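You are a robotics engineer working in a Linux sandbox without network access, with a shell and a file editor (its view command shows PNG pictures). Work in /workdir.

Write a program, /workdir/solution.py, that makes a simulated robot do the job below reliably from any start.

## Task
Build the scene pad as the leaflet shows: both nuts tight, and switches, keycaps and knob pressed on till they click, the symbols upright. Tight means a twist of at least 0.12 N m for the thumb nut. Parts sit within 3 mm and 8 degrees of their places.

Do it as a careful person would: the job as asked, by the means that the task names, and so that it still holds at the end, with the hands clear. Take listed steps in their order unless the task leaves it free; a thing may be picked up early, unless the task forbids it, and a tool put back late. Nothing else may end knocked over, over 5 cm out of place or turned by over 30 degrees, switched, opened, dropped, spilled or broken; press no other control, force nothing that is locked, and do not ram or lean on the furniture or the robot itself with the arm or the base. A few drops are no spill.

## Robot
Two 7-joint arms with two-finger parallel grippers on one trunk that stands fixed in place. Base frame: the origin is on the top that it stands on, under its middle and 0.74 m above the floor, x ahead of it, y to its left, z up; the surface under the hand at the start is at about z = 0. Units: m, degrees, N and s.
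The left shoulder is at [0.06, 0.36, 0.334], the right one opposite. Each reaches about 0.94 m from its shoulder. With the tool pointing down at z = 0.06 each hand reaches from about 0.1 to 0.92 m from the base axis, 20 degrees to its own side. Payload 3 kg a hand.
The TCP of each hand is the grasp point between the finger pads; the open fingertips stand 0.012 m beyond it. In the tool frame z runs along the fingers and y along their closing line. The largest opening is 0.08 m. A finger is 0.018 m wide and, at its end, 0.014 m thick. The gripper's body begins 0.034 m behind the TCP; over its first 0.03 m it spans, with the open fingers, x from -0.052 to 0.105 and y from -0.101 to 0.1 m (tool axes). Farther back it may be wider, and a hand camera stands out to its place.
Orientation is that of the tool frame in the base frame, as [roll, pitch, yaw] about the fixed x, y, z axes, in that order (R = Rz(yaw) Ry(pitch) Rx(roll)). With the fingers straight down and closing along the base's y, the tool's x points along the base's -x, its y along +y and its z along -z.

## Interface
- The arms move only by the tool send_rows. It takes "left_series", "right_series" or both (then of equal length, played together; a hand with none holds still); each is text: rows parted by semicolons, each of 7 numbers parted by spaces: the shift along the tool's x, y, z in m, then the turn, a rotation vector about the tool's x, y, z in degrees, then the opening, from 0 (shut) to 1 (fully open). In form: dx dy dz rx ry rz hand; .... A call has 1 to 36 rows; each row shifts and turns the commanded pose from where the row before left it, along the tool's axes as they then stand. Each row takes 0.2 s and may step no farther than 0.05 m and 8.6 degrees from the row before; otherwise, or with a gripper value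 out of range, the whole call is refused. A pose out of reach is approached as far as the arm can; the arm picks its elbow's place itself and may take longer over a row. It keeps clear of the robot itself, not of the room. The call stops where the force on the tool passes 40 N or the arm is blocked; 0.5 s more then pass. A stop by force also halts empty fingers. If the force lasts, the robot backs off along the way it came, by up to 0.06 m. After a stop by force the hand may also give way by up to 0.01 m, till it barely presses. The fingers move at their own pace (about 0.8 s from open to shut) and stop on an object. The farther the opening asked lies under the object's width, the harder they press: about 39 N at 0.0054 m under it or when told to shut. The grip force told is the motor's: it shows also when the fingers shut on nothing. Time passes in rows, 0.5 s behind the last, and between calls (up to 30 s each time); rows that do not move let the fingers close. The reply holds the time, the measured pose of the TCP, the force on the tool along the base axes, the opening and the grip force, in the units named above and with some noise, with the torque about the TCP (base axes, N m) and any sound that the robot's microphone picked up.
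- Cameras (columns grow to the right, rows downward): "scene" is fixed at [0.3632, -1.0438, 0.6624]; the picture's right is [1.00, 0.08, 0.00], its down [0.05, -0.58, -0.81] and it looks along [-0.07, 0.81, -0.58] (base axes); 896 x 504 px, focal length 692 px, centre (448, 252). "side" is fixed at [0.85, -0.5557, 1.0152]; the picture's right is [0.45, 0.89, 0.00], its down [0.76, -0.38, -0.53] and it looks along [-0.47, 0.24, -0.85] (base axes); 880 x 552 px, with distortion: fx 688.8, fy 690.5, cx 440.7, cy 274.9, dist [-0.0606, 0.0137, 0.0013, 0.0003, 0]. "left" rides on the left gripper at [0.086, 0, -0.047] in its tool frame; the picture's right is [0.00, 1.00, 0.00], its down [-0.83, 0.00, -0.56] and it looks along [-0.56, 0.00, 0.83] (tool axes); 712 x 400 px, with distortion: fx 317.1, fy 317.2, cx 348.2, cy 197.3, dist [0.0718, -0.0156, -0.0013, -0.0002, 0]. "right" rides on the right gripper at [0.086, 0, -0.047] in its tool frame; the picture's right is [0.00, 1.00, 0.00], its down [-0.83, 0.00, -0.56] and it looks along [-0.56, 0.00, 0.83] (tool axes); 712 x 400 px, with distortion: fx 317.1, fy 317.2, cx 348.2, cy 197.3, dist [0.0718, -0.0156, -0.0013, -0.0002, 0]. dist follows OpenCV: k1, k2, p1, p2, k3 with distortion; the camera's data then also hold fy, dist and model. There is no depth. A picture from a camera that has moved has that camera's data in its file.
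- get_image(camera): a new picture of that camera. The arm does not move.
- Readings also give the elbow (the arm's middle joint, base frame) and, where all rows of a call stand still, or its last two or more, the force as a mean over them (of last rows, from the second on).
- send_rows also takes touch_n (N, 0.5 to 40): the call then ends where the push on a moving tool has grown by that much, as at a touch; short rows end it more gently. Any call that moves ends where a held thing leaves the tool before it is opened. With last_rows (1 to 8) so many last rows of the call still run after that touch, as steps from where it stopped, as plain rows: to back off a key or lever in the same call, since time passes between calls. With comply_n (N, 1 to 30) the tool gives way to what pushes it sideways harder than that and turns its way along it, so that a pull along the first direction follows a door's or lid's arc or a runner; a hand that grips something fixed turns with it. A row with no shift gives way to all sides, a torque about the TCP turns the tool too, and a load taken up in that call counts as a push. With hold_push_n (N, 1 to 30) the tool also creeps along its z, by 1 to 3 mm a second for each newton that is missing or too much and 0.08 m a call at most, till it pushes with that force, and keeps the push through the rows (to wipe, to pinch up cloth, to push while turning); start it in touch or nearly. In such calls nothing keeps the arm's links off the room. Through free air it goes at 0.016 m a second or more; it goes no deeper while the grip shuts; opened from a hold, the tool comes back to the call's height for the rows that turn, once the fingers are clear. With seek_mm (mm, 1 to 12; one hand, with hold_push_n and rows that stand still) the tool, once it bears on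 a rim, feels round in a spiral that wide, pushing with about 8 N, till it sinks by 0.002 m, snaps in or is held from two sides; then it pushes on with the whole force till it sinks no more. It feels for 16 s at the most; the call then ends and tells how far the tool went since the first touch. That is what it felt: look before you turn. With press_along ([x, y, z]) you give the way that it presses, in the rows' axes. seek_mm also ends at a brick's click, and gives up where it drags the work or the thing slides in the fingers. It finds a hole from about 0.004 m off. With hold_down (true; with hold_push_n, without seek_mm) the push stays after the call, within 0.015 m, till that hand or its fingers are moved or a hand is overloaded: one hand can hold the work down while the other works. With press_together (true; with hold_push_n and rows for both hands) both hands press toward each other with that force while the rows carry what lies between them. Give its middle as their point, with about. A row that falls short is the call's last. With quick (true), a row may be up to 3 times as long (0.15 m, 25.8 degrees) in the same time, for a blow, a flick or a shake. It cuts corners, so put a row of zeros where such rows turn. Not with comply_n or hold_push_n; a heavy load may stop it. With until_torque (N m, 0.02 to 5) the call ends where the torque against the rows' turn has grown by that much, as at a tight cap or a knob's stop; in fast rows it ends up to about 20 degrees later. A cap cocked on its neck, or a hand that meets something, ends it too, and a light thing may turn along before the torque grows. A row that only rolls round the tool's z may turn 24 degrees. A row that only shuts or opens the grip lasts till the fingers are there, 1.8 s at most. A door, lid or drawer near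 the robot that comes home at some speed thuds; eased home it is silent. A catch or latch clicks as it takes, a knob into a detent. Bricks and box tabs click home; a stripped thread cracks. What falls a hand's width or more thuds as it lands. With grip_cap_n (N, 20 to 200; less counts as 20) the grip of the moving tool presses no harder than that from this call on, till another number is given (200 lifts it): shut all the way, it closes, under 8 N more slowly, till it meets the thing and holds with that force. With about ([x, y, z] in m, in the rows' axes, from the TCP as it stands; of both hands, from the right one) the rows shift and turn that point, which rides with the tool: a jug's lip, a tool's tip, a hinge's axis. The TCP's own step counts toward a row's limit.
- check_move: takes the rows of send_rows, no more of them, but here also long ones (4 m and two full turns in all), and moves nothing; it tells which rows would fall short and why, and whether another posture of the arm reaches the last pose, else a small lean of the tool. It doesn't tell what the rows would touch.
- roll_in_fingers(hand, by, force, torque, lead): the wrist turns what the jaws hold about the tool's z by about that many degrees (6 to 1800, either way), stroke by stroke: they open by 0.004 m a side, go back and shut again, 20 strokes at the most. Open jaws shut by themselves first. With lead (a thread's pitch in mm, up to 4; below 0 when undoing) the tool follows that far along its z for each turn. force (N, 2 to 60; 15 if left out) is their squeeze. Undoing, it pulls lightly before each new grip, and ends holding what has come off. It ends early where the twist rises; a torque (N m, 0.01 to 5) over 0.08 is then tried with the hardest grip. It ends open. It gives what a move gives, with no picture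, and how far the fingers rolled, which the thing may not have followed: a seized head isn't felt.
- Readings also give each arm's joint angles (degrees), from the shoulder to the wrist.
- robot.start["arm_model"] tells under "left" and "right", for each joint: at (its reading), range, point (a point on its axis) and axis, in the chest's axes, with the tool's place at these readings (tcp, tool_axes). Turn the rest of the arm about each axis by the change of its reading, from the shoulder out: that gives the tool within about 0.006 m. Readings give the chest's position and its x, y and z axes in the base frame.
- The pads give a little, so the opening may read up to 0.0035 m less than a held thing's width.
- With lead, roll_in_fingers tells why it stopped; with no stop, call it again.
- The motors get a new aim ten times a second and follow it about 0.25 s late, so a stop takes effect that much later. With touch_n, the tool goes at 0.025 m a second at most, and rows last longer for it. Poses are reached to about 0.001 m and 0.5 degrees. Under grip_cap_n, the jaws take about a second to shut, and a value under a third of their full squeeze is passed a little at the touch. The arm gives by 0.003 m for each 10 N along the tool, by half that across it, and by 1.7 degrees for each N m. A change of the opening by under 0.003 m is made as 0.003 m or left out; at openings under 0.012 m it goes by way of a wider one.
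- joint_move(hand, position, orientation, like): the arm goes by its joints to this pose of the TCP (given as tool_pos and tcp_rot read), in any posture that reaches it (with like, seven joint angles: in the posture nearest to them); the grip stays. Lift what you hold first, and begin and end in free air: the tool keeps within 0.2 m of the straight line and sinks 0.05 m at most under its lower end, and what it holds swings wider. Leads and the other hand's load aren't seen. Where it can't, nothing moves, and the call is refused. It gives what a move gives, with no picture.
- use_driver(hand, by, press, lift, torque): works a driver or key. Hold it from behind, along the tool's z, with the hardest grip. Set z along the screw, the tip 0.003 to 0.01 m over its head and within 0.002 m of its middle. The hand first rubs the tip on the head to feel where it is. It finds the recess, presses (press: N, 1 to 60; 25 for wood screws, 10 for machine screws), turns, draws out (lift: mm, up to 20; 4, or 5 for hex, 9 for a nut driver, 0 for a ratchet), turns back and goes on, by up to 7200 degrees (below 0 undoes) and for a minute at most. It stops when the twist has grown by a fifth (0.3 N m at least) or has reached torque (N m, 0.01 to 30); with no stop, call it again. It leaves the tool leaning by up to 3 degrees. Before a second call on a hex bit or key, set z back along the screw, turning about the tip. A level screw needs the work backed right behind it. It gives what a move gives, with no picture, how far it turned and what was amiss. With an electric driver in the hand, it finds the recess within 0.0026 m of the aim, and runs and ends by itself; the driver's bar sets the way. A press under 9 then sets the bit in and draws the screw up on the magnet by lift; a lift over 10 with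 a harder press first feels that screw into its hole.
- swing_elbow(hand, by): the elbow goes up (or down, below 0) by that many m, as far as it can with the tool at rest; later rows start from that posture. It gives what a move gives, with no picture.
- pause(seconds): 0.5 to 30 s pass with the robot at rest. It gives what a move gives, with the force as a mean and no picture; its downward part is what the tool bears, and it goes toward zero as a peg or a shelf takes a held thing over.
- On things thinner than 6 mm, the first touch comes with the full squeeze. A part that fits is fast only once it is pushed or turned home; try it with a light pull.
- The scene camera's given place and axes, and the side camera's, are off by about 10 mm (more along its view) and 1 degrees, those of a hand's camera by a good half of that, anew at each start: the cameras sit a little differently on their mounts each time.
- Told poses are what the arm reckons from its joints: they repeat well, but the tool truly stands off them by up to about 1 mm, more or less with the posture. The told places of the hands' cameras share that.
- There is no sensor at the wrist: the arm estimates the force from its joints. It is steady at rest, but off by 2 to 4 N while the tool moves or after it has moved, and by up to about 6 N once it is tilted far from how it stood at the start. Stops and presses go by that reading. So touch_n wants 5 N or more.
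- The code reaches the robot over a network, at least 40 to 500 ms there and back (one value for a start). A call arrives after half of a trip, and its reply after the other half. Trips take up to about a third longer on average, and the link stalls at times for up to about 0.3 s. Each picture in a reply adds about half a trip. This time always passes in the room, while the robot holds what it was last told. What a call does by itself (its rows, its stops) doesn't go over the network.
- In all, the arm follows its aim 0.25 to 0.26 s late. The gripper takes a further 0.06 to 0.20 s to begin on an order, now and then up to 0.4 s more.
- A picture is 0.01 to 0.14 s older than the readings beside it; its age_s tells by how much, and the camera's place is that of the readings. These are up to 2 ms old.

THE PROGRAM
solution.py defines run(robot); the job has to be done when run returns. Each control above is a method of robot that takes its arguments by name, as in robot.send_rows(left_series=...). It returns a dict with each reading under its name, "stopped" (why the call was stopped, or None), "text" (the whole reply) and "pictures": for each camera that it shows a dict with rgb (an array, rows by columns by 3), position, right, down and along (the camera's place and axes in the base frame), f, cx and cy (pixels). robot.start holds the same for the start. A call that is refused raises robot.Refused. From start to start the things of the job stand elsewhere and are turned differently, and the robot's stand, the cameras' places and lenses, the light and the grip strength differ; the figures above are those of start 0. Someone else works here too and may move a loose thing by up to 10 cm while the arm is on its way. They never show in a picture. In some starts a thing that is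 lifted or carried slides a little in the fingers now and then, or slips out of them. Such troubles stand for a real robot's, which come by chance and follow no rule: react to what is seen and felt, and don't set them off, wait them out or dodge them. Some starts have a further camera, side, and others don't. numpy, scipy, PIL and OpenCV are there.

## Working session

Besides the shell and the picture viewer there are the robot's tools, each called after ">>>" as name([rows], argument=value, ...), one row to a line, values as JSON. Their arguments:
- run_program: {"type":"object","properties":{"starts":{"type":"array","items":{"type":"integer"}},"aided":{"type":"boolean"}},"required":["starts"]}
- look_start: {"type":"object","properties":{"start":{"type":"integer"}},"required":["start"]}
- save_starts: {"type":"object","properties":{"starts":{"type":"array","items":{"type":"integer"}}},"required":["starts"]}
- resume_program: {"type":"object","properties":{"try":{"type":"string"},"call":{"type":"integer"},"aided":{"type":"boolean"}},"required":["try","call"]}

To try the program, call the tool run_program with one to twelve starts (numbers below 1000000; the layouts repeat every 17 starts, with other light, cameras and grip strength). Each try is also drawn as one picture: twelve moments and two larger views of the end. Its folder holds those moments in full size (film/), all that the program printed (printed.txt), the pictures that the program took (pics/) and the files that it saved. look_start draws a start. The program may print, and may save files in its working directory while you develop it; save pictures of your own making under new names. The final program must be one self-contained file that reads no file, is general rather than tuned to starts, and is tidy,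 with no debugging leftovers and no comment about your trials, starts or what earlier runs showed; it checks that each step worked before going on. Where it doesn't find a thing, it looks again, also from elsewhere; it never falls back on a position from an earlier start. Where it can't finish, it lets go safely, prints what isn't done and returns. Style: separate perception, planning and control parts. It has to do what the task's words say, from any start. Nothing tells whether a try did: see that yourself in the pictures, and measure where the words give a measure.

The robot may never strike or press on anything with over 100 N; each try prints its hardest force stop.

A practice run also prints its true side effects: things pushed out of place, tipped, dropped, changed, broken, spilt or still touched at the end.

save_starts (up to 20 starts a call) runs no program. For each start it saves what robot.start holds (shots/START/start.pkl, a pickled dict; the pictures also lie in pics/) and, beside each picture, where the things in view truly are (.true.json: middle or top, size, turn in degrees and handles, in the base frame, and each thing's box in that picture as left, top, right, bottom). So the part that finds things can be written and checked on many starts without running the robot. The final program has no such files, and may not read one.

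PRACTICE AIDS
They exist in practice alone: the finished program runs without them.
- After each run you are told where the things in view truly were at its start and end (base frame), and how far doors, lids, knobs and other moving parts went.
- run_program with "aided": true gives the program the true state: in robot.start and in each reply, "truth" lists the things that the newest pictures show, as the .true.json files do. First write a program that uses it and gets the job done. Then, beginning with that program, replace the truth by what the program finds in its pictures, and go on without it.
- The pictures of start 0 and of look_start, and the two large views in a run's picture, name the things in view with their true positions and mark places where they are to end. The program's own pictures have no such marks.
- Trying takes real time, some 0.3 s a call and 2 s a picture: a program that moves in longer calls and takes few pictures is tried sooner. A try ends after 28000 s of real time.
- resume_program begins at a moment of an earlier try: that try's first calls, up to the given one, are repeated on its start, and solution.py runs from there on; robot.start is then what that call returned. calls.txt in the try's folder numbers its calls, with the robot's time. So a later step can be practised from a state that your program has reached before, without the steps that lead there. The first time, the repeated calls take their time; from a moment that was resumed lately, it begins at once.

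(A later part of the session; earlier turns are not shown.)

```bash
cd /workdir && wc -l src/*.py && cat src/a_head.py src/b_sight.py
```

```text
   121 src/a_head.py
   247 src/b_sight.py
   172 src/c_shapes.py
   205 src/c_spot.py
   140 src/c_watch.py
   111 src/d_kin.py
   157 src/e_room.py
   205 src/f_grasp.py
   217 src/g_hand.py
   484 src/h_job.py
  2059 total
"""Builds the scene pad with two arms, guided by the hand cameras.

The file has five parts: the product and rigid motions, perception, planning, control, and the job.
Lengths are in m and angles in degrees; poses are 4x4 matrices in the base frame unless named otherwise.
"""
import copy
import itertools
from collections import namedtuple
from contextlib import suppress
from functools import cached_property, partial, reduce

import cv2
import numpy as np
from numpy.linalg import inv, norm
from scipy.ndimage import gaussian_filter1d
from scipy.spatial import ConvexHull
from scipy.spatial.distance import cdist
from scipy.spatial.transform import Rotation

MM = 1e-3
SIDES = ("left", "right")

# ======================================================================================================
# The product. Pad frame: origin on the table under the base's middle, x to the right and y to the back
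# as the leaflet's view from above shows it (the orange stripe is at the front).
# ======================================================================================================

DECK_Z = 14 * MM
BOARD_THICK = 1.6 * MM
PLATE_THICK = 5 * MM
PLATE_Z = DECK_Z + BOARD_THICK + PLATE_THICK
SHEET = (160 * MM, 58 * MM)                                 # length and width of both board and plate
STUDS = [(-70 * MM, 12 * MM), (70 * MM, 12 * MM)]
STUD_TOP = 34 * MM
SHAFT = (38 * MM, 0.0)
SHAFT_TOP = 37 * MM
KEYS = {
    "record": (-42 * MM, 17.5 * MM), "play": (-18 * MM, 17.5 * MM), "pause": (6 * MM, 17.5 * MM),
    "stop": (-42 * MM, -17.5 * MM), "plus": (-18 * MM, -17.5 * MM), "minus": (6 * MM, -17.5 * MM),
}
SWITCH_Z = PLATE_Z - 5 * MM                                 # underside of a switch that is home
LEAFLET_WIDTH, LEAFLET_HEIGHT, LEAFLET_LEAN, LEAFLET_DEPTH = 0.42, 0.265, 0.134, 0.193


# ======================================================================================================
# Rigid motions
# ======================================================================================================

def frame(position=(0.0, 0.0, 0.0), rotation=np.eye(3)):
    pose = np.eye(4)
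    pose[:3, :3], pose[:3, 3] = rotation, position
    return pose


def shift(x=0.0, y=0.0, z=0.0):
    return frame((x, y, z))


def turn(axis, degrees):
    """Rotation about "x", "y" or "z"; an array of angles gives an array of poses."""
    angle = np.radians(degrees)
    i, j = {"x": (1, 2), "y": (2, 0), "z": (0, 1)}[axis]
    pose = np.tile(np.eye(4), np.shape(angle) + (1, 1))
    pose[..., i, i] = pose[..., j, j] = np.cos(angle)
    pose[..., j, i], pose[..., i, j] = np.sin(angle), -np.sin(angle)
    return pose


def level(x, y, z=0.0, yaw=0.0):
    return shift(x, y, z) @ turn("z", yaw)


def twist(step):
    """The pose of a shift and a rotation vector, as six numbers."""
    return frame(step[:3], cv2.Rodrigues(np.radians(np.asarray(step[3:6], float)))[0])


def untwist(pose):
    return np.r_[pose[:3, 3], Rotation.from_matrix(pose[:3, :3]).as_rotvec(degrees=True)]


def blend(a, b, share):
    return a @ twist(share * untwist(inv(a) @ b))


def apply(pose, points):
    return np.asarray(points) @ pose[:3, :3].T + pose[:3, 3]


def place_of(pose):
    return pose[:3, 3]


def yaw_of(pose):
    return np.degrees(np.arctan2(pose[1, 0], pose[0, 0]))


def tilt_of(pose):
    return np.degrees(np.arccos(min(1.0, abs(pose[2, 2]))))


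def apart(a, b):
    """Level distance between two poses."""
    return norm(a[:2, 3] - b[:2, 3])


def raised(pose, height):
    return shift(z=height) @ pose


def wrap(degrees, period=360):
    return (degrees + period / 2) % period - period / 2


def unit(vectors):
    return vectors / (norm(vectors, axis=-1, keepdims=True) + 1e-12)


DOWN = turn("y", 180)                                       # fingers down, the camera looking along +x
FINGERTIP = 12.4 * MM                                       # how far the fingers reach beyond the TCP
FULL_OPENING = 0.08


# ======================================================================================================
# Perception: pictures, and models of edges that are fitted to them
# ======================================================================================================

ROBOT = 2                                                   # marks the pixels that the robot may cover


class View:
    """One picture with its lens, the told pose of its camera and the correction of that pose."""

    def __init__(self, picture, fix=np.eye(4), tool=None):
        self.rgb = picture["rgb"].astype(np.float32)
        axes = np.column_stack([picture["right"], picture["down"], picture["along"]])
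        self.told = frame(picture["position"], Rotation.from_matrix(axes).as_matrix())
        self.fix, self.tool = fix, tool
        self.lens = np.array([[picture["f"], 0, picture["cx"]], [0, picture.get("fy", picture["f"]), picture["cy"]],
                              [0, 0, 1]], float)
        self.distortion = np.array(picture.get("dist", np.zeros(5)), float)
        self.hidden = np.zeros(self.rgb.shape[:2], np.uint8)

    @property
    def camera(self):
        return self.told @ self.fix

    def pixels(self, points):
        """Pixels of points given in the camera's frame."""
        x, y = np.moveaxis(points[..., :2] / np.maximum(points[..., 2:], MM), -1, 0)
        k1, k2, p1, p2, k3 = self.distortion
        r2 = np.minimum(x * x + y * y, 2.5)
        gain = 1 + r2 * (k1 + r2 * (k2 + r2 * k3))
        bent = np.stack([x * gain + 2 * p1 * x * y + p2 * (r2 + 2 * x * x),
                         y * gain + p1 * (r2 + 2 * y * y) + 2 * p2 * x * y], -1)
        return bent * np.diag(self.lens)[:2] + self.lens[:2, 2]

    def project(self, points):
        return self.pixels(apply(inv(self.camera), points))

    def sample(self, pixels, image=None):
        pixels = pixels.astype(np.float32)
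        return cv2.remap(self.rgb if image is None else image, pixels[..., 0], pixels[..., 1], cv2.INTER_LINEAR,
                         borderMode=cv2.BORDER_REPLICATE)

    def shows(self, pixels, margin=4):
        size = np.array(self.hidden.shape[::-1])
        inside = ((pixels > margin) & (pixels < size - 1 - margin)).all(-1)
        u, v = np.moveaxis(np.clip(pixels, 0, size - 1).astype(int), -1, 0)
        return inside & (self.hidden[v, u] == 0)

    def hide(self, corners, margin=3):
        """Marks what a convex body, given in the base frame, covers."""
        points = apply(inv(self.camera), np.linspace(corners[:, None], corners, 16).reshape(-1, 3))
        pixels = self.pixels(points[points[:, 2] > 0.01])
        if len(pixels):
            hull = cv2.convexHull(np.round(pixels).astype(np.int32))
            cv2.fillConvexPoly(self.hidden, hull, 1)
            cv2.polylines(self.hidden, [hull], True, 1, 2 * margin)

    def without(self, *bodies):
        view = copy.copy(self)
        view.hidden = self.hidden.copy()
        for corners in bodies:
            view.hide(corners)
        return view

    @cached_property
    def rays(self):
        """Directions, in the camera's frame, of every fourth pixel each way."""
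        height, width = self.hidden.shape
        pixels = np.stack(np.meshgrid(np.arange(1.5, width, 4), np.arange(1.5, height, 4)), -1)
        flat = cv2.undistortPoints(pixels.reshape(-1, 1, 2), self.lens, self.distortion).reshape(pixels.shape)
        return unit(np.dstack([flat, np.ones(flat.shape[:2])]))

    def hide_balls(self, balls, margin):
        middles, radii = apply(inv(self.camera), balls[:, :3]), balls[:, 3] + margin
        distances = norm(middles, axis=1)
        outside = distances > radii
        covered = self.rays @ unit(middles[outside]).T > np.sqrt(1 - (radii / distances)[outside] ** 2)
        self.hidden |= ROBOT * cv2.resize(covered.any(-1).astype(np.uint8), self.hidden.shape[::-1])

    def before_robot(self):
        """The view for a thing that is known to lie in front of the robot."""
        view = copy.copy(self)
        view.hidden = self.hidden % ROBOT
        return view

    def plan(self, image, points):
        """The image's values at points of the room, and zero where the view doesn't show them."""
        local = apply(inv(self.camera), points)
        pixels = self.pixels(local)
        shown = self.shows(pixels) & (local[..., 2] > 0.02)
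        return self.sample(pixels, image) * shown.reshape(shown.shape + (1,) * (image.ndim - 2))

    @cached_property
    def tints(self):
        """For each pixel, against the table's grey: how much lighter, redder than green and yellower than blue."""
        small = self.rgb[2::4, 2::4]
        rays = self.rays @ self.camera[:3, :3].T
        spots = place_of(self.camera) + rays * (self.camera[2, 3] / np.maximum(-rays[..., 2:], 1e-3))
        grey = (np.ptp(small, axis=2) < 0.25 * small.mean(2)) & (small.mean(2) > 55) & (self.hidden[2::4, 2::4] == 0)
        near = grey & (np.abs(spots[..., :2] - (0.25, 0)) < (0.2, 0.4)).all(-1)
        table = np.median(small[near if near.sum() > 300 else grey if grey.any() else ...].reshape(-1, 3), 0)
        mix = np.array([[1 / 3, 1 / 3, 1 / 3], [1, -1, 0], [0.5, 0.5, -1]])
        return (np.log((self.rgb + 15) / (table + 15)) @ mix.T).astype(np.float32)


# Points on edges, the edges' directions, points on their inner side, and the colour direction in which the
# inner side exceeds the outer.
Edges = namedtuple("Edges", "at along inner hue")

LIGHT = np.ones(3) / 3
DARK = -LIGHT
RED, GREEN, BLUE = np.array([1, -0.5, -0.5]), np.array([-1, 1, 0]), np.array([-1, 0, 1])
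ORANGE, YELLOW = -BLUE, np.array([0.5, 0.5, -1])
SHINY = np.zeros(3)                                         # may be lighter or darker


def join(*sets):
    return Edges(*(np.concatenate(column) for column in zip(*sets)))


def pick(edges, which):
    return Edges(*(column[which] for column in edges))


def moved(pose, edges):
    return Edges(apply(pose, edges.at), edges.along @ pose[:3, :3].T, apply(pose, edges.inner), edges.hue)


def rectangle(length, width, x=0.0, y=0.0, z=0.0):
    """Corners, counterclockwise; the measures are in mm as in all shapes below."""
    return (np.array([[-1, -1, 0], [1, -1, 0], [1, 1, 0], [-1, 1, 0]]) * [length / 2, width / 2, 0] + [x, y, z]) * MM


def square(side, x=0.0, y=0.0, z=0.0):
    return rectangle(side, side, x, y, z)


def circle(diameter, x=0.0, y=0.0, z=0.0, count=20):
    angle = (np.arange(count) + 0.5) * 2 * np.pi / count
    return (np.c_[np.cos(angle), np.sin(angle), 0 * angle] * diameter / 2 / np.cos(np.pi / count) + [x, y, z]) * MM


def strokes(starts, ends, inner, hue, spacing):
    counts = np.maximum(1, np.round(norm(ends - starts, axis=1) / (spacing * MM))).astype(int)
    k = np.repeat(np.arange(len(starts)), counts)
    share = (np.arange(len(k)) - (np.cumsum(counts) - counts)[k] + 0.5) / counts[k]
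    return Edges(starts[k] + share[:, None] * (ends - starts)[k], unit(ends - starts)[k],
                 np.broadcast_to(inner, starts.shape)[k], np.tile(np.array(hue, float), (len(k), 1)))


def outline(corners, hue, spacing, eye=None, inset=0.0):
    """Sides of a level polygon with its inside to the left; with an eye, only those that hide their wall."""
    starts, ends = corners, np.roll(corners, -1, 0)
    along = unit(ends - starts)
    left = np.cross([0, 0, 1.0], along)
    keep = np.ones(len(starts), bool) if eye is None else ((eye - starts) * left).sum(1) > 0
    return strokes((starts + inset * MM * along)[keep], (ends - inset * MM * along)[keep],
                   ((starts + ends) / 2 + MM * left)[keep], hue, spacing)


def silhouette(low, top, hue, spacing, eye, foot=True):
    """Outline of the convex body between two level polygons, as the eye above it sees it."""
    next_low, next_top = np.roll(low, -1, 0), np.roll(top, -1, 0)
    seen = (np.cross(next_low - low, top - low) * (eye - low)).sum(1) > 0
    flank = seen != np.roll(seen, 1)
    return strokes(np.concatenate([low[seen & foot], top[~seen], low[flank]]),
                   np.concatenate([next_low[seen & foot], next_top[~seen], top[flank]]),
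                   (low.mean(0) + top.mean(0)) / 2, hue, spacing)


def in_picture(view, edges):
    """Those of the edges (in the camera's frame) that the view shows, with their pixels and outward normals."""
    pixels = view.pixels(edges.at)
    normals = unit((view.pixels(edges.at + 0.1 * MM * edges.along) - pixels)[:, ::-1] * [1, -1])
    normals *= np.sign(((pixels - view.pixels(edges.inner)) * normals).sum(1))[:, None]
    shown = view.shows(pixels) & (edges.at[:, 2] > 0.02)
    return shown, pixels[shown], normals[shown]


def contrast(steps, hues):
    """How well colour steps suit the hues that are expected of them."""
    return np.where(hues.any(-1), (steps * hues).sum(-1), np.abs(steps.mean(-1)))


def trace(view, pixels, normals, hues, reach):
    """Offset and strength of the steepest colour step along each normal."""
    if not len(pixels):
        return np.zeros(0), np.zeros(0)
    offsets = np.arange(-reach - 2, reach + 2.01, 0.25)
    profile = view.sample(pixels[:, None] + offsets[:, None] * normals[:, None])
    slope = contrast(-4 * gaussian_filter1d(profile, 2.5, axis=1, order=1)[:, 7:-7], hues[:, None])
    before, here, after = slope[:, :-2], slope[:, 1:-1], slope[:, 2:]
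    peaks = np.where((here >= before) & (here > after), here, 0)
    top = (np.arange(len(pixels)), peaks.argmax(1))
    fine = 0.125 * (before - after)[top] / np.minimum((before - 2 * here + after)[top], -1e-6)
    return offsets[8:-8][top[1]] + np.clip(fine, -0.125, 0.125), peaks[top]


Fit = namedtuple("Fit", "values support count")
FAINT = 3.0                                                 # grey levels a pixel: weaker steps are no edges


def adjust(shape, views, in_camera, spreads, reaches):
    """Finds the values for which in_camera(view, values) lays the shape on the edges in the views.

    The values start at zero and are expected within their spreads; the search narrows through the reaches
    (pixels). The support is the share of the visible edge points that lie on an edge in the end.
    """
    spreads = np.asarray(spreads, float)
    values = np.zeros(len(spreads))
    for reach in reaches:
        misses, slopes, count = [], [], 0
        for view in views:
            pose = in_camera(view, values * spreads)
            edges = shape(place_of(inv(pose)))
            shown, pixels, normals = in_picture(view, moved(pose, edges))
            offsets, strengths = trace(view, pixels, normals, edges.hue[shown], reach)
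            found, count = strengths > FAINT, count + len(pixels)
            nudged = [view.pixels(apply(in_camera(view, (values + 1e-4 * step) * spreads), edges.at[shown][found]))
                      for step in np.eye(len(values))]
            slopes.append(((nudged - pixels[found]) * normals[found]).sum(-1).T / 1e-4)
            misses.append(-offsets[found])
        misses, slopes = np.concatenate(misses), np.concatenate(slopes)
        step = np.zeros(len(values))
        for _ in range(8):
            weights = 4 / (1 + ((misses + slopes @ step) / (0.15 * reach + 0.05)) ** 2)
            step = -np.linalg.solve(slopes.T @ (slopes * weights[:, None]) + np.eye(len(values)),
                                    slopes.T @ (weights * misses) + values)
        values += step
    return Fit(values * spreads, (np.abs(misses + slopes @ step) < 0.6).sum() / max(count, 1), count)


Sighting = namedtuple("Sighting", "pose support count")
ON_TABLE = (3 * MM, 3 * MM, 0.7 * MM, 0.1, 0.1, 5)
ANYHOW = (3 * MM, 3 * MM, 3 * MM, 3, 3, 3)


def settle(shape, views, guess, spreads=ON_TABLE, reaches=(5, 4, 3, 2, 1.5)):
    """The pose near the guess at which the shape fits the views."""
    fit = adjust(shape, views, lambda view, step: inv(view.camera) @ guess @ twist(step), spreads, reaches)
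    return Sighting(guess @ twist(fit.values), fit.support, fit.count)


def best(sightings):
    return max(sightings, key=lambda sighting: sighting.support)
```

```bash
cd /workdir && cat src/c_shapes.py src/c_spot.py
```

```text
# ------------------------------------------------------------------------------------------------------
# The things' edges as an eye sees them, in frames with the origin under each thing's middle
# ------------------------------------------------------------------------------------------------------

def base_edges(eye):
    return join(outline(rectangle(175.3, 75.7, z=7.4), DARK, 4, eye, 4),
                outline(rectangle(155.7, 43.9, z=14), LIGHT, 4, eye, 1),
                outline(rectangle(160.1, 4.3, y=-34.4, z=8.7), ORANGE, 4))


def covered_base_edges(eye):
    return join(outline(rectangle(175.3, 75.7, z=7.4), DARK, 4, eye, 4),
                outline(rectangle(160.1, 4.3, y=-34.4, z=8.7), ORANGE, 4))


def leaflet_corners(pose):
    half, depth = LEAFLET_WIDTH / 2, LEAFLET_DEPTH
    return apply(pose, [(x, y, z) for x in (-half, half) for y, z in ((0, 0), (depth, 0), (LEAFLET_LEAN, LEAFLET_HEIGHT))])


def leaflet_edges(eye):
    face = leaflet_corners(np.eye(4))[[0, 3, 5, 2]]
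    return strokes(face, np.roll(face, -1, 0), face.mean(0), LIGHT, 12)


def sheet_edges(thickness, hue, eye):
    edges = silhouette(rectangle(160, 58), rectangle(160, 58, z=thickness), hue, 4, eye)
    return pick(edges, (np.abs(edges.at[:, :2]) < np.array(SHEET) / 2 - 4 * MM).any(1))


def board_edges(eye):
    holes = [outline(circle(6, x / MM, y / MM, 1.6, 10)[::-1], GREEN, 3, eye) for x, y in STUDS]
    encoder = silhouette(square(12, 38, 0, 1.6), square(12, 38, 0, 8), -GREEN, 3, eye)
    return join(sheet_edges(1.6, GREEN, eye), encoder, *holes)


def plate_edges(eye):
    holes = [outline(square(14.1, x / MM, y / MM, 5)[::-1], ORANGE, 3, eye, 1.5) for x, y in KEYS.values()]
    holes += [outline(circle(5.5, x / MM, y / MM, 5, 10)[::-1], ORANGE, 3, eye) for x, y in STUDS]
    return join(sheet_edges(5, ORANGE, eye), outline(square(15.2, 38, 0, 5)[::-1], ORANGE, 3, eye, 1.5), *holes)


def nut_edges(eye):
    return join(silhouette(circle(17.35, z=2.2), circle(17.35, z=11), YELLOW, 3, eye),
                outline(circle(5.6, z=11, count=10), DARK, 3))


def nut_marks(eye):
    return join(outline(circle(17.2, z=11), SHINY, 3), outline(circle(5.6, z=11, count=16), DARK, 3))


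def seated_nut_edges(eye):
    return join(silhouette(circle(17.35, z=2.2), circle(17.35, z=11), GREEN, 3, eye, False),
                outline(circle(5, z=12, count=10), BLUE, 3))


def near_sides(side, z, hue, eye):
    """The sides of a square that face the eye; the hue is that of their outer neighbour against them."""
    return outline(square(side, z=z)[::-1], hue, 1.5, eye, 1.5)


def stem_edges(eye):
    red = outline(square(6.65, z=11.5), RED, 1.2, inset=0.6)
    return pick(red, red.at[:, :2] @ unit(eye[:2]) > -MM)


def switch_edges(eye):
    return join(stem_edges(eye), outline(square(12.7, z=11.4), LIGHT, 1.5, inset=1), near_sides(15.6, 4.9, DARK, eye),
                near_sides(13.6, 1.1, LIGHT, eye))


def switch_marks(eye):
    return join(stem_edges(eye), near_sides(12.7, 11.5, SHINY, eye), near_sides(15.6, 4.9, DARK, eye))


def seated_switch_edges(eye):
    return join(stem_edges(eye), outline(square(12.7, z=11.4), SHINY, 1.5, inset=1), near_sides(15.6, 5, ORANGE, eye))


PLUS = np.array([(x * c - y * s, x * s + y * c, 10) for c, s in ((1, 0), (0, 1), (-1, 0), (0, -1))
                 for x, y in ((4.85, -1.4), (4.85, 1.4), (1.4, 1.4))]) * MM
# For each cap: the hue of its body against grey, the hue of its symbol against its body, and the symbol.
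CAP_LOOKS = {
    "record": (RED, (0, 0.5, 0.5), [circle(8.6, z=10, count=16)]),
    "play": (GREEN, LIGHT, [np.array([(-3.3, -4.75, 10), (4.9, 0, 10), (-3.3, 4.75, 10)]) * MM]),
    "pause": (YELLOW, DARK, [rectangle(2.5, 8.6, x, z=10) for x in (-2.3, 2.3)]),
    "stop": (DARK, LIGHT, [square(7.5, z=10)]),
    "plus": (BLUE, LIGHT, [PLUS]),
    "minus": (-GREEN / 2 + BLUE * 0.8, LIGHT, [rectangle(9.6, 2.75, z=10)]),
}


def symbol_edges(name, eye):
    _, ink, symbol = CAP_LOOKS[name]
    return join(*(outline(corners, ink, 1.3, inset=0.5) for corners in symbol))


def cap_edges(name, eye):
    return join(silhouette(square(17.8), square(15.3, z=9.4), CAP_LOOKS[name][0], 1.5, eye), symbol_edges(name, eye))


def knob_edges(eye):
    rim = outline(circle(19.1, z=15.3, count=30), LIGHT, 2)
    rim.hue[rim.at[:, :2] @ unit(eye[:2]) < -3 * MM] = SHINY
    side = silhouette(circle(20), circle(20, z=15.3), DARK, 2, eye)
    return join(rim, pick(side, side.at[:, 2] < 15 * MM))


# A kind of part: its edges, those of them that show against any background, the support that a true sighting
# has at least, its width between the fingers, its box, the number of turns about its axis that leave it the
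# same, the places of the fingertips on it, and the height at which the fingers have to cover it.
Kind = namedtuple("Kind", "name edges marks sure width size turns grips waist", defaults=[0.0])


def small_kind(name, edges, marks, sure, width, height, turns, tips, waist):
    grips = [level(0, 0, tips * MM, yaw) for yaw in range(0, 360, 30 if turns == 12 else 90)]
    return Kind(name, edges, marks, sure, width * MM, np.array([width, width, height]) * MM, turns, grips, waist * MM)


BOARD = Kind("board", board_edges, board_edges, 0.42, 12 * MM, np.array([*SHEET, BOARD_THICK]), 1,
             [level(*SHAFT, 2.8 * MM, yaw) for yaw in (90, -90)])
PLATE = Kind("plate", plate_edges, plate_edges, 0.42, SHEET[1], np.array([*SHEET, PLATE_THICK]), 1,
             [level(0, 0, 0.5 * MM, yaw) @ shift(-22 * MM) for yaw in (0, 180)])
NUT = small_kind("nut", nut_edges, nut_marks, 0.52, 17.4, 11, 12, 4.5, 7)
SWITCH = small_kind("switch", switch_edges, switch_marks, 0.48, 15.6, 15, 4, 3, 5.4)
KNOB = small_kind("knob", knob_edges, knob_edges, 0.42, 20, 16, 12, 4, 9)
CAPS = {name: small_kind(name, partial(cap_edges, name), partial(symbol_edges, name), 0.55, 18, 10, turns, 0.7, 1.5)
        for name, turns in zip(KEYS, (4, 1, 2, 4, 4, 2))}
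SMALL_KINDS = {kind.name: kind for kind in (NUT, SWITCH, KNOB, *CAPS.values())}
SHEET_COLOURS = {"board": "green", "plate": "orange"}

# A place in the pad: the part's edges and pose there, how high over it the part can first touch, and under
# which height it has found its way in.
Seat = namedtuple("Seat", "label kind edges pose entry entered")
SEATS = (
    [Seat("board", BOARD, board_edges, shift(z=DECK_Z), 20 * MM, 12 * MM),
     Seat("plate", PLATE, plate_edges, shift(z=PLATE_Z - PLATE_THICK), 18.4 * MM, 11 * MM)]
    + [Seat(f"{side} nut", NUT, seated_nut_edges, shift(*stud, PLATE_Z), 13.4 * MM, 7.5 * MM)
       for side, stud in zip(SIDES, STUDS)]
    + [Seat(f"{name} switch", SWITCH, seated_switch_edges, shift(*key, SWITCH_Z), 6 * MM, 3.6 * MM)
       for name, key in KEYS.items()]
    + [Seat(f"{name} cap", CAPS[name], partial(symbol_edges, name), shift(*key, 27.1 * MM), 4 * MM, 2.9 * MM)
       for name, key in KEYS.items()]
    + [Seat("knob", KNOB, knob_edges, shift(*SHAFT, 27 * MM), 10 * MM, 8 * MM)])


def unhidden(edges, eye, corners):
    """Those of the edges that no upright box with these corners hides from the eye."""
    ends = (np.array([corners.min(0), corners.max(0)])[:, None] - edges.at) / (eye - edges.at + 1e-9)
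    return pick(edges, np.maximum(ends.min(0).max(1), 0) >= ends.max(0).min(1))


def built_edges(seats, eye):
    """The plate and the small parts on it, in the pad's frame."""
    shaft = box_corners(shift(*SHAFT), (6 * MM, 6 * MM, SHAFT_TOP))
    sets = []
    for seat in (seat for seat in seats[1:] if seat.kind is not NUT):
        edges = moved(seat.pose, seat.edges(eye - place_of(seat.pose)))
        if seat.kind is PLATE:                              # the base's stripe blurs the plate's front edge
            edges = unhidden(pick(edges, edges.at[:, 1] > MM - SHEET[1] / 2), eye, shaft)
        for other in seats[2:]:
            if other is not seat:
                edges = unhidden(edges, eye, box_corners(other.pose, other.kind.size, 0.3 * MM))
        sets.append(edges)
    return join(*sets)


def box_corners(pose, size, margin=0.0):
    length, width, height = np.asarray(size) / MM + margin / MM * np.array([2, 2, 1])
    return apply(pose, np.r_[rectangle(length, width), rectangle(length, width, z=height)])


# ------------------------------------------------------------------------------------------------------
# Finding things without knowing where they are
# ------------------------------------------------------------------------------------------------------

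def ramp(values, low, high):
    return np.clip((values - low) / (high - low), 0, 1).astype(np.float32)


def colour_maps(view):
    light, red, yellow = np.moveaxis(view.tints, -1, 0)
    brightest = cv2.dilate(light, np.ones((9, 9)))
    busy = cv2.blur(brightest - cv2.erode(light, np.ones((9, 9))), (15, 15))
    return {"orange": ramp(red, 0.2, 0.45) * ramp(yellow, 0.3, 0.6),
            "green": ramp(-red, 0.1, 0.3),
            "dark": ramp(-light, 0.25, 0.55) * ramp(np.abs(red), 0.35, 0.2),
            "print": ramp(cv2.blur(brightest, (15, 15)), 0.02, 0.15) * ramp(busy, 0.2, 0.45)}


def patch(length, width, x=0.0, y=0.0, z=0.0, rim=None):
    """Points that fill a level rectangle, or only its rim; in mm."""
    points = np.stack(np.meshgrid(np.linspace(-0.5, 0.5, 41) * length, np.linspace(-0.5, 0.5, 21) * width, 0), -1)
    points = points.reshape(-1, 3)
    if rim:
        points = points[(np.abs(points[:, :2]) >= np.array([length, width]) / 2 - rim).any(1)]
    return (points + [x, y, z]) * MM


def sheet_stencil(colour, height):
    return [(colour, 1, patch(152, 52, z=height)), (colour, -1, patch(184, 80, z=height, rim=5))]


# Stencils: the colour to look for, whether it speaks for or against the thing, and where.
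BASE_STENCIL = [("dark", 1, patch(170, 70, y=1, z=8, rim=6)), ("orange", 0.4, patch(150, 1, y=-34.4, z=8)),
                ("dark", -1, patch(198, 98, z=8, rim=4)), ("orange", -2, patch(150, 50, y=5, z=12))]
LEAFLET_STENCIL = (
    [("print", 0.25, patch(400, 20, y=share * LEAFLET_LEAN / MM, z=share * LEAFLET_HEIGHT / MM))
     for share in (0.1, 0.35, 0.6, 0.85)]
    + [("print", -0.4, patch(400, 20, y=-40))]
    + [("print", -0.2, patch(20, 20, x, 0.35 * LEAFLET_LEAN / MM, 0.35 * LEAFLET_HEIGHT / MM)) for x in (-245, 245)])


def ground(middle, half, cell):
    """A square grid of points on the table."""
    steps = np.arange(-half, half, cell)
    return np.stack(np.meshgrid(steps + middle[0], steps + middle[1], 0), -1)[:, :, 0]


def best_match(views, stencil, middle, half, cell, yaws):
    """The level pose within the square at which the stencil suits the views best, and its score (about 1)."""
    grid, maps = ground(middle, half, cell), [colour_maps(view) for view in views]
    layers = []
    for colour, _, points in stencil:
        spots = grid + [0, 0, points[0, 2]]
        seen = sum(view.plan(np.ones(view.hidden.shape, np.float32), spots) for view in views)
        layers.append(sum(view.plan(own[colour], spots) for view, own in zip(views, maps)) / np.maximum(seen, 1))
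    reach = int(max(norm(points[:, :2], axis=1).max() for _, _, points in stencil) / cell) + 1
    winner, best_score = None, -np.inf
    for yaw in yaws:
        score = 0
        for layer, (_, weight, points) in zip(layers, stencil):
            kernel = np.zeros((2 * reach + 1,) * 2, np.float32)
            columns, rows = np.round(apply(turn("z", yaw), points)[:, :2] / cell).astype(int).T + reach
            np.add.at(kernel, (rows, columns), weight / len(points))
            score = score + cv2.filter2D(layer, -1, kernel, borderType=cv2.BORDER_CONSTANT)
        if score.max() > best_score:
            winner, best_score = level(*grid[np.unravel_index(score.argmax(), score.shape)], yaw), score.max()
    return winner, best_score


def stripe_redness(views, base):
    stripe = apply(base, patch(150, 5, y=-34.4, z=8.7))[None]
    return max(view.plan(view.tints[..., 1], stripe).mean() for view in views)


def find_leaflet_and_base(views):
    """Their poses from views of the whole table; None for one that isn't seen."""
    leaflet, score = best_match(views, LEAFLET_STENCIL, (0.3, 0), 0.7, 0.012, range(0, 360, 5))
    if score < 0.6:
        return None, None
    leaflet = settle(leaflet_edges, views, leaflet, (0.02, 0.02, 0.2 * MM, 0.01, 0.01, 4), (14, 10, 7, 5, 4)).pose
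    views, sightings = [view.without(leaflet_corners(leaflet)) for view in views], []
    for view in views:
        rough, _ = best_match([view], BASE_STENCIL, (0.25, 0), 0.5, 4 * MM, range(0, 360, 5))
        sightings += [settle(base_edges, [view], rough @ turn("z", yaw), (0.01, 0.01, 0.2 * MM, 0.01, 0.01, 4), (4, 3, 2, 1.5))
                      for yaw in (0, 180)]
    base = max(sightings, key=lambda sighting: sighting.support * sighting.count)
    front = max((base.pose, base.pose @ turn("z", 180)), key=partial(stripe_redness, views))
    return leaflet, front if base.support > 0.5 and stripe_redness(views, front) > 0.15 else None


def camera_fix_and_base(views, guess):
    """The correction of the camera's told pose, and the base's pose, on which all the views agree; or None."""
    fit = adjust(base_edges, views, lambda view, x: inv(view.told @ twist(x[:6])) @ guess @ twist(x[6:]),
                 [6 * MM] * 3 + [0.6] * 3 + [0.01, 0.01, MM, 0.1, 0.1, 3], (30, 25, 20, 15, 10, 8, 5, 3, 2, 2))
    if len(views) >= 4 and fit.support > 0.6:
        return twist(fit.values[:6]), guess @ twist(fit.values[6:])


Blob = namedtuple("Blob", "place name distance")
HUES = {"minus": -56, "plus": -113, "play": 164, "record": 30, "pause": 80}


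def name_by_colour(tints):
    """What a small thing seems to be, from the tints of a patch that covers it."""
    light, red, _ = np.sort(tints, 0).T
    _, *colour = tints[np.argsort(-norm(tints[:, 1:], axis=1))[:40]].mean(0)
    hue, depth = np.degrees(np.arctan2(colour[1], colour[0])), norm(colour)
    darkest, lightest = light[:30].mean(), light[-15:].mean()
    if depth > 0.38:
        name = min(HUES, key=lambda name: abs(wrap(HUES[name] - hue)))
        return "nut" if name == "pause" and (hue < 77 or depth < 0.88) else name
    if red[-6:].mean() > 0.17:
        return "switch"
    if darkest < -0.72 and lightest > 0.08:
        return "stop"
    return "knob" if depth < 0.15 and darkest < -0.15 and lightest > 0.05 else None


def blobs(view):
    """The small things that stand alone on the table in this view."""
    eye, cell = place_of(view.camera), 2 * MM
    grid = ground(eye, min(1.6 * eye[2], 0.4), cell) + [0, 0, 8 * MM]
    tints = view.plan(cv2.GaussianBlur(view.tints, (0, 0), max(0.5, 0.4 * cell * view.lens[0, 0] / eye[2])), grid)
    shown = view.plan(np.ones(view.hidden.shape, np.uint8), grid)
    table = cv2.medianBlur(np.clip(128 + 100 * tints, 0, 255).astype(np.uint8), 31) / np.float32(100) - 1.275
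    tints = (tints - table) * shown[..., None]
    energy = cv2.GaussianBlur(norm(tints * np.float32([0.6, 1, 0.7]), axis=2), (0, 0), 1.0)
    lumps = cv2.GaussianBlur(np.minimum(energy, 0.35), (0, 0), 2.8)
    peaks = (lumps == cv2.dilate(lumps, np.ones((11, 11)))) & (lumps > 0.1) & (norm(table[..., 1:], axis=2) < 0.15)
    peaks &= cv2.erode(shown, np.ones((13, 13)), borderValue=0) > 0
    spokes = np.arange(5, 15)[:, None, None] * circle(2, count=24)[:, :2] / MM
    found = []
    for row, column in zip(*np.nonzero(peaks)):
        alone = view.sample(spokes + [column, row], energy).min(0).max() < 0.75 * min(lumps[row, column], 0.2)
        right, down = np.round(np.clip(3 * (grid[row, column] - eye)[:2] / eye[2], -2, 2)).astype(int)
        name = name_by_colour(tints[max(row + down - 6, 0):row + down + 7, max(column + right - 6, 0):column + right + 7].reshape(-1, 3))
        if alone and name:
            found.append(Blob(grid[row, column] * [1, 1, 0], name, norm(grid[row, column] - eye)))
    return found


def sweep(shape, view, guess, reach, yaws):
    """Poses within the level reach of the guess at which the shape lies best on edges: one for each yaw, best first."""
    offsets = ground((0, 0), reach, MM).reshape(-1, 3)
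    middle = place_of(guess) + [0, 0, 8 * MM]
    slides = (view.project(middle + offsets) - view.project(middle))[:, None]
    smooth = cv2.GaussianBlur(view.rgb, (0, 0), 0.8)
    found = []
    for yaw in yaws:
        pose = guess @ turn("z", yaw)
        edges = shape(place_of(inv(pose) @ view.camera))
        shown, pixels, normals = in_picture(view, moved(inv(view.camera) @ pose, edges))
        if shown.any():
            steps = np.subtract(*(view.sample(pixels + slides + way * normals, smooth) for way in (-1.5, 1.5)))
            scores = np.tanh(contrast(steps, edges.hue[shown]) / 25).mean(1)
            found.append((scores.max(), frame(offsets[scores.argmax()]) @ pose))
    return [pose for _, pose in sorted(found, key=lambda item: -item[0])] or [guess]


def star(view, guess, reach):
    """The knob's pose within the level reach of the guess, from the point where the streaks on its top meet.

    Its outline is faint, so the support is the sum of the streaks' and the outline's.
    """
    cell, light = 0.25 * MM, view.tints[..., 0]
    grid = ground((0, 0), reach + 9 * MM, cell)
    shade = view.plan(light - cv2.GaussianBlur(light, (0, 0), 0.8), apply(guess, grid + [0, 0, KNOB.size[2]]))
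    slope = np.gradient(shade, axis=1) + 1j * np.gradient(shade, axis=0)
    lie = slope ** 2 / (np.abs(slope) ** 2 + 0.003 ** 2)
    spokes = ground((0, 0), 8.5 * MM, cell) @ [1, 1j, 0]
    ring = (np.abs(spokes) > 3 * MM) & (np.abs(spokes) < 8.5 * MM)
    across = -unit(spokes[..., None])[..., 0] ** 2 * ring / ring.sum()
    scores = sum(cv2.filter2D(part(lie).astype(np.float32), -1, part(across)) for part in (np.real, np.imag))
    scores[np.abs(grid).max(-1) > reach] = -1
    pose = guess @ frame(grid[np.unravel_index(scores.argmax(), scores.shape)])
    rim = settle(knob_edges, [view], pose, (MM, MM, 0.5 * MM, 0.1, 0.1, 0.1), (4, 2, 1.5))
    return Sighting(pose, scores.max() + rim.support, rim.count)


def recognise(kind, view, guess, spreads):
    """The pose of a part near the guess, whatever is behind it."""
    return star(view, guess, 2 * spreads[0]) if kind is KNOB else settle(kind.marks, [view], guess, spreads)


def locate(kind, view, guess, reach=5 * MM, yaws=(-8, 0, 8)):
    """The pose of a part that the view shows within a few millimetres and degrees of the guess."""
    if kind.name in SHEET_COLOURS:
        return settle(kind.edges, [view], guess, (6 * MM, 6 * MM, 5 * MM, 4, 4, 4), (16, 12, 8, 5, 3, 2, 1.5))
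    guess = level(*place_of(guess)[:2], 0, yaw_of(guess))
    if kind is KNOB:
        return star(view, guess, reach)
    starts = sweep(kind.edges, view, guess, reach, [0] if kind is NUT else yaws)[:3]
    pose, support, count = best(settle(kind.edges, [view], start, ON_TABLE, (3, 2, 1.5)) for start in starts)
    support = min(support, settle(kind.marks, [view], pose, ON_TABLE, (2, 1.5)).support)
    return Sighting(frame(place_of(pose), guess[:3, :3]) if kind is NUT else pose, support, count)


def discover(kind, view, rough):
    """The pose of a part whose place is roughly known, but not how it is turned."""
    if kind.name not in SHEET_COLOURS:
        return locate(kind, view, rough, 15 * MM, np.arange(0, 360 / kind.turns, 10))
    starts = [raised(rough, height) @ turn("z", yaw) for yaw in (0, 180) for height in (0, 0.016)]
    return locate(kind, view, best(locate(kind, view, start) for start in starts).pose)
```

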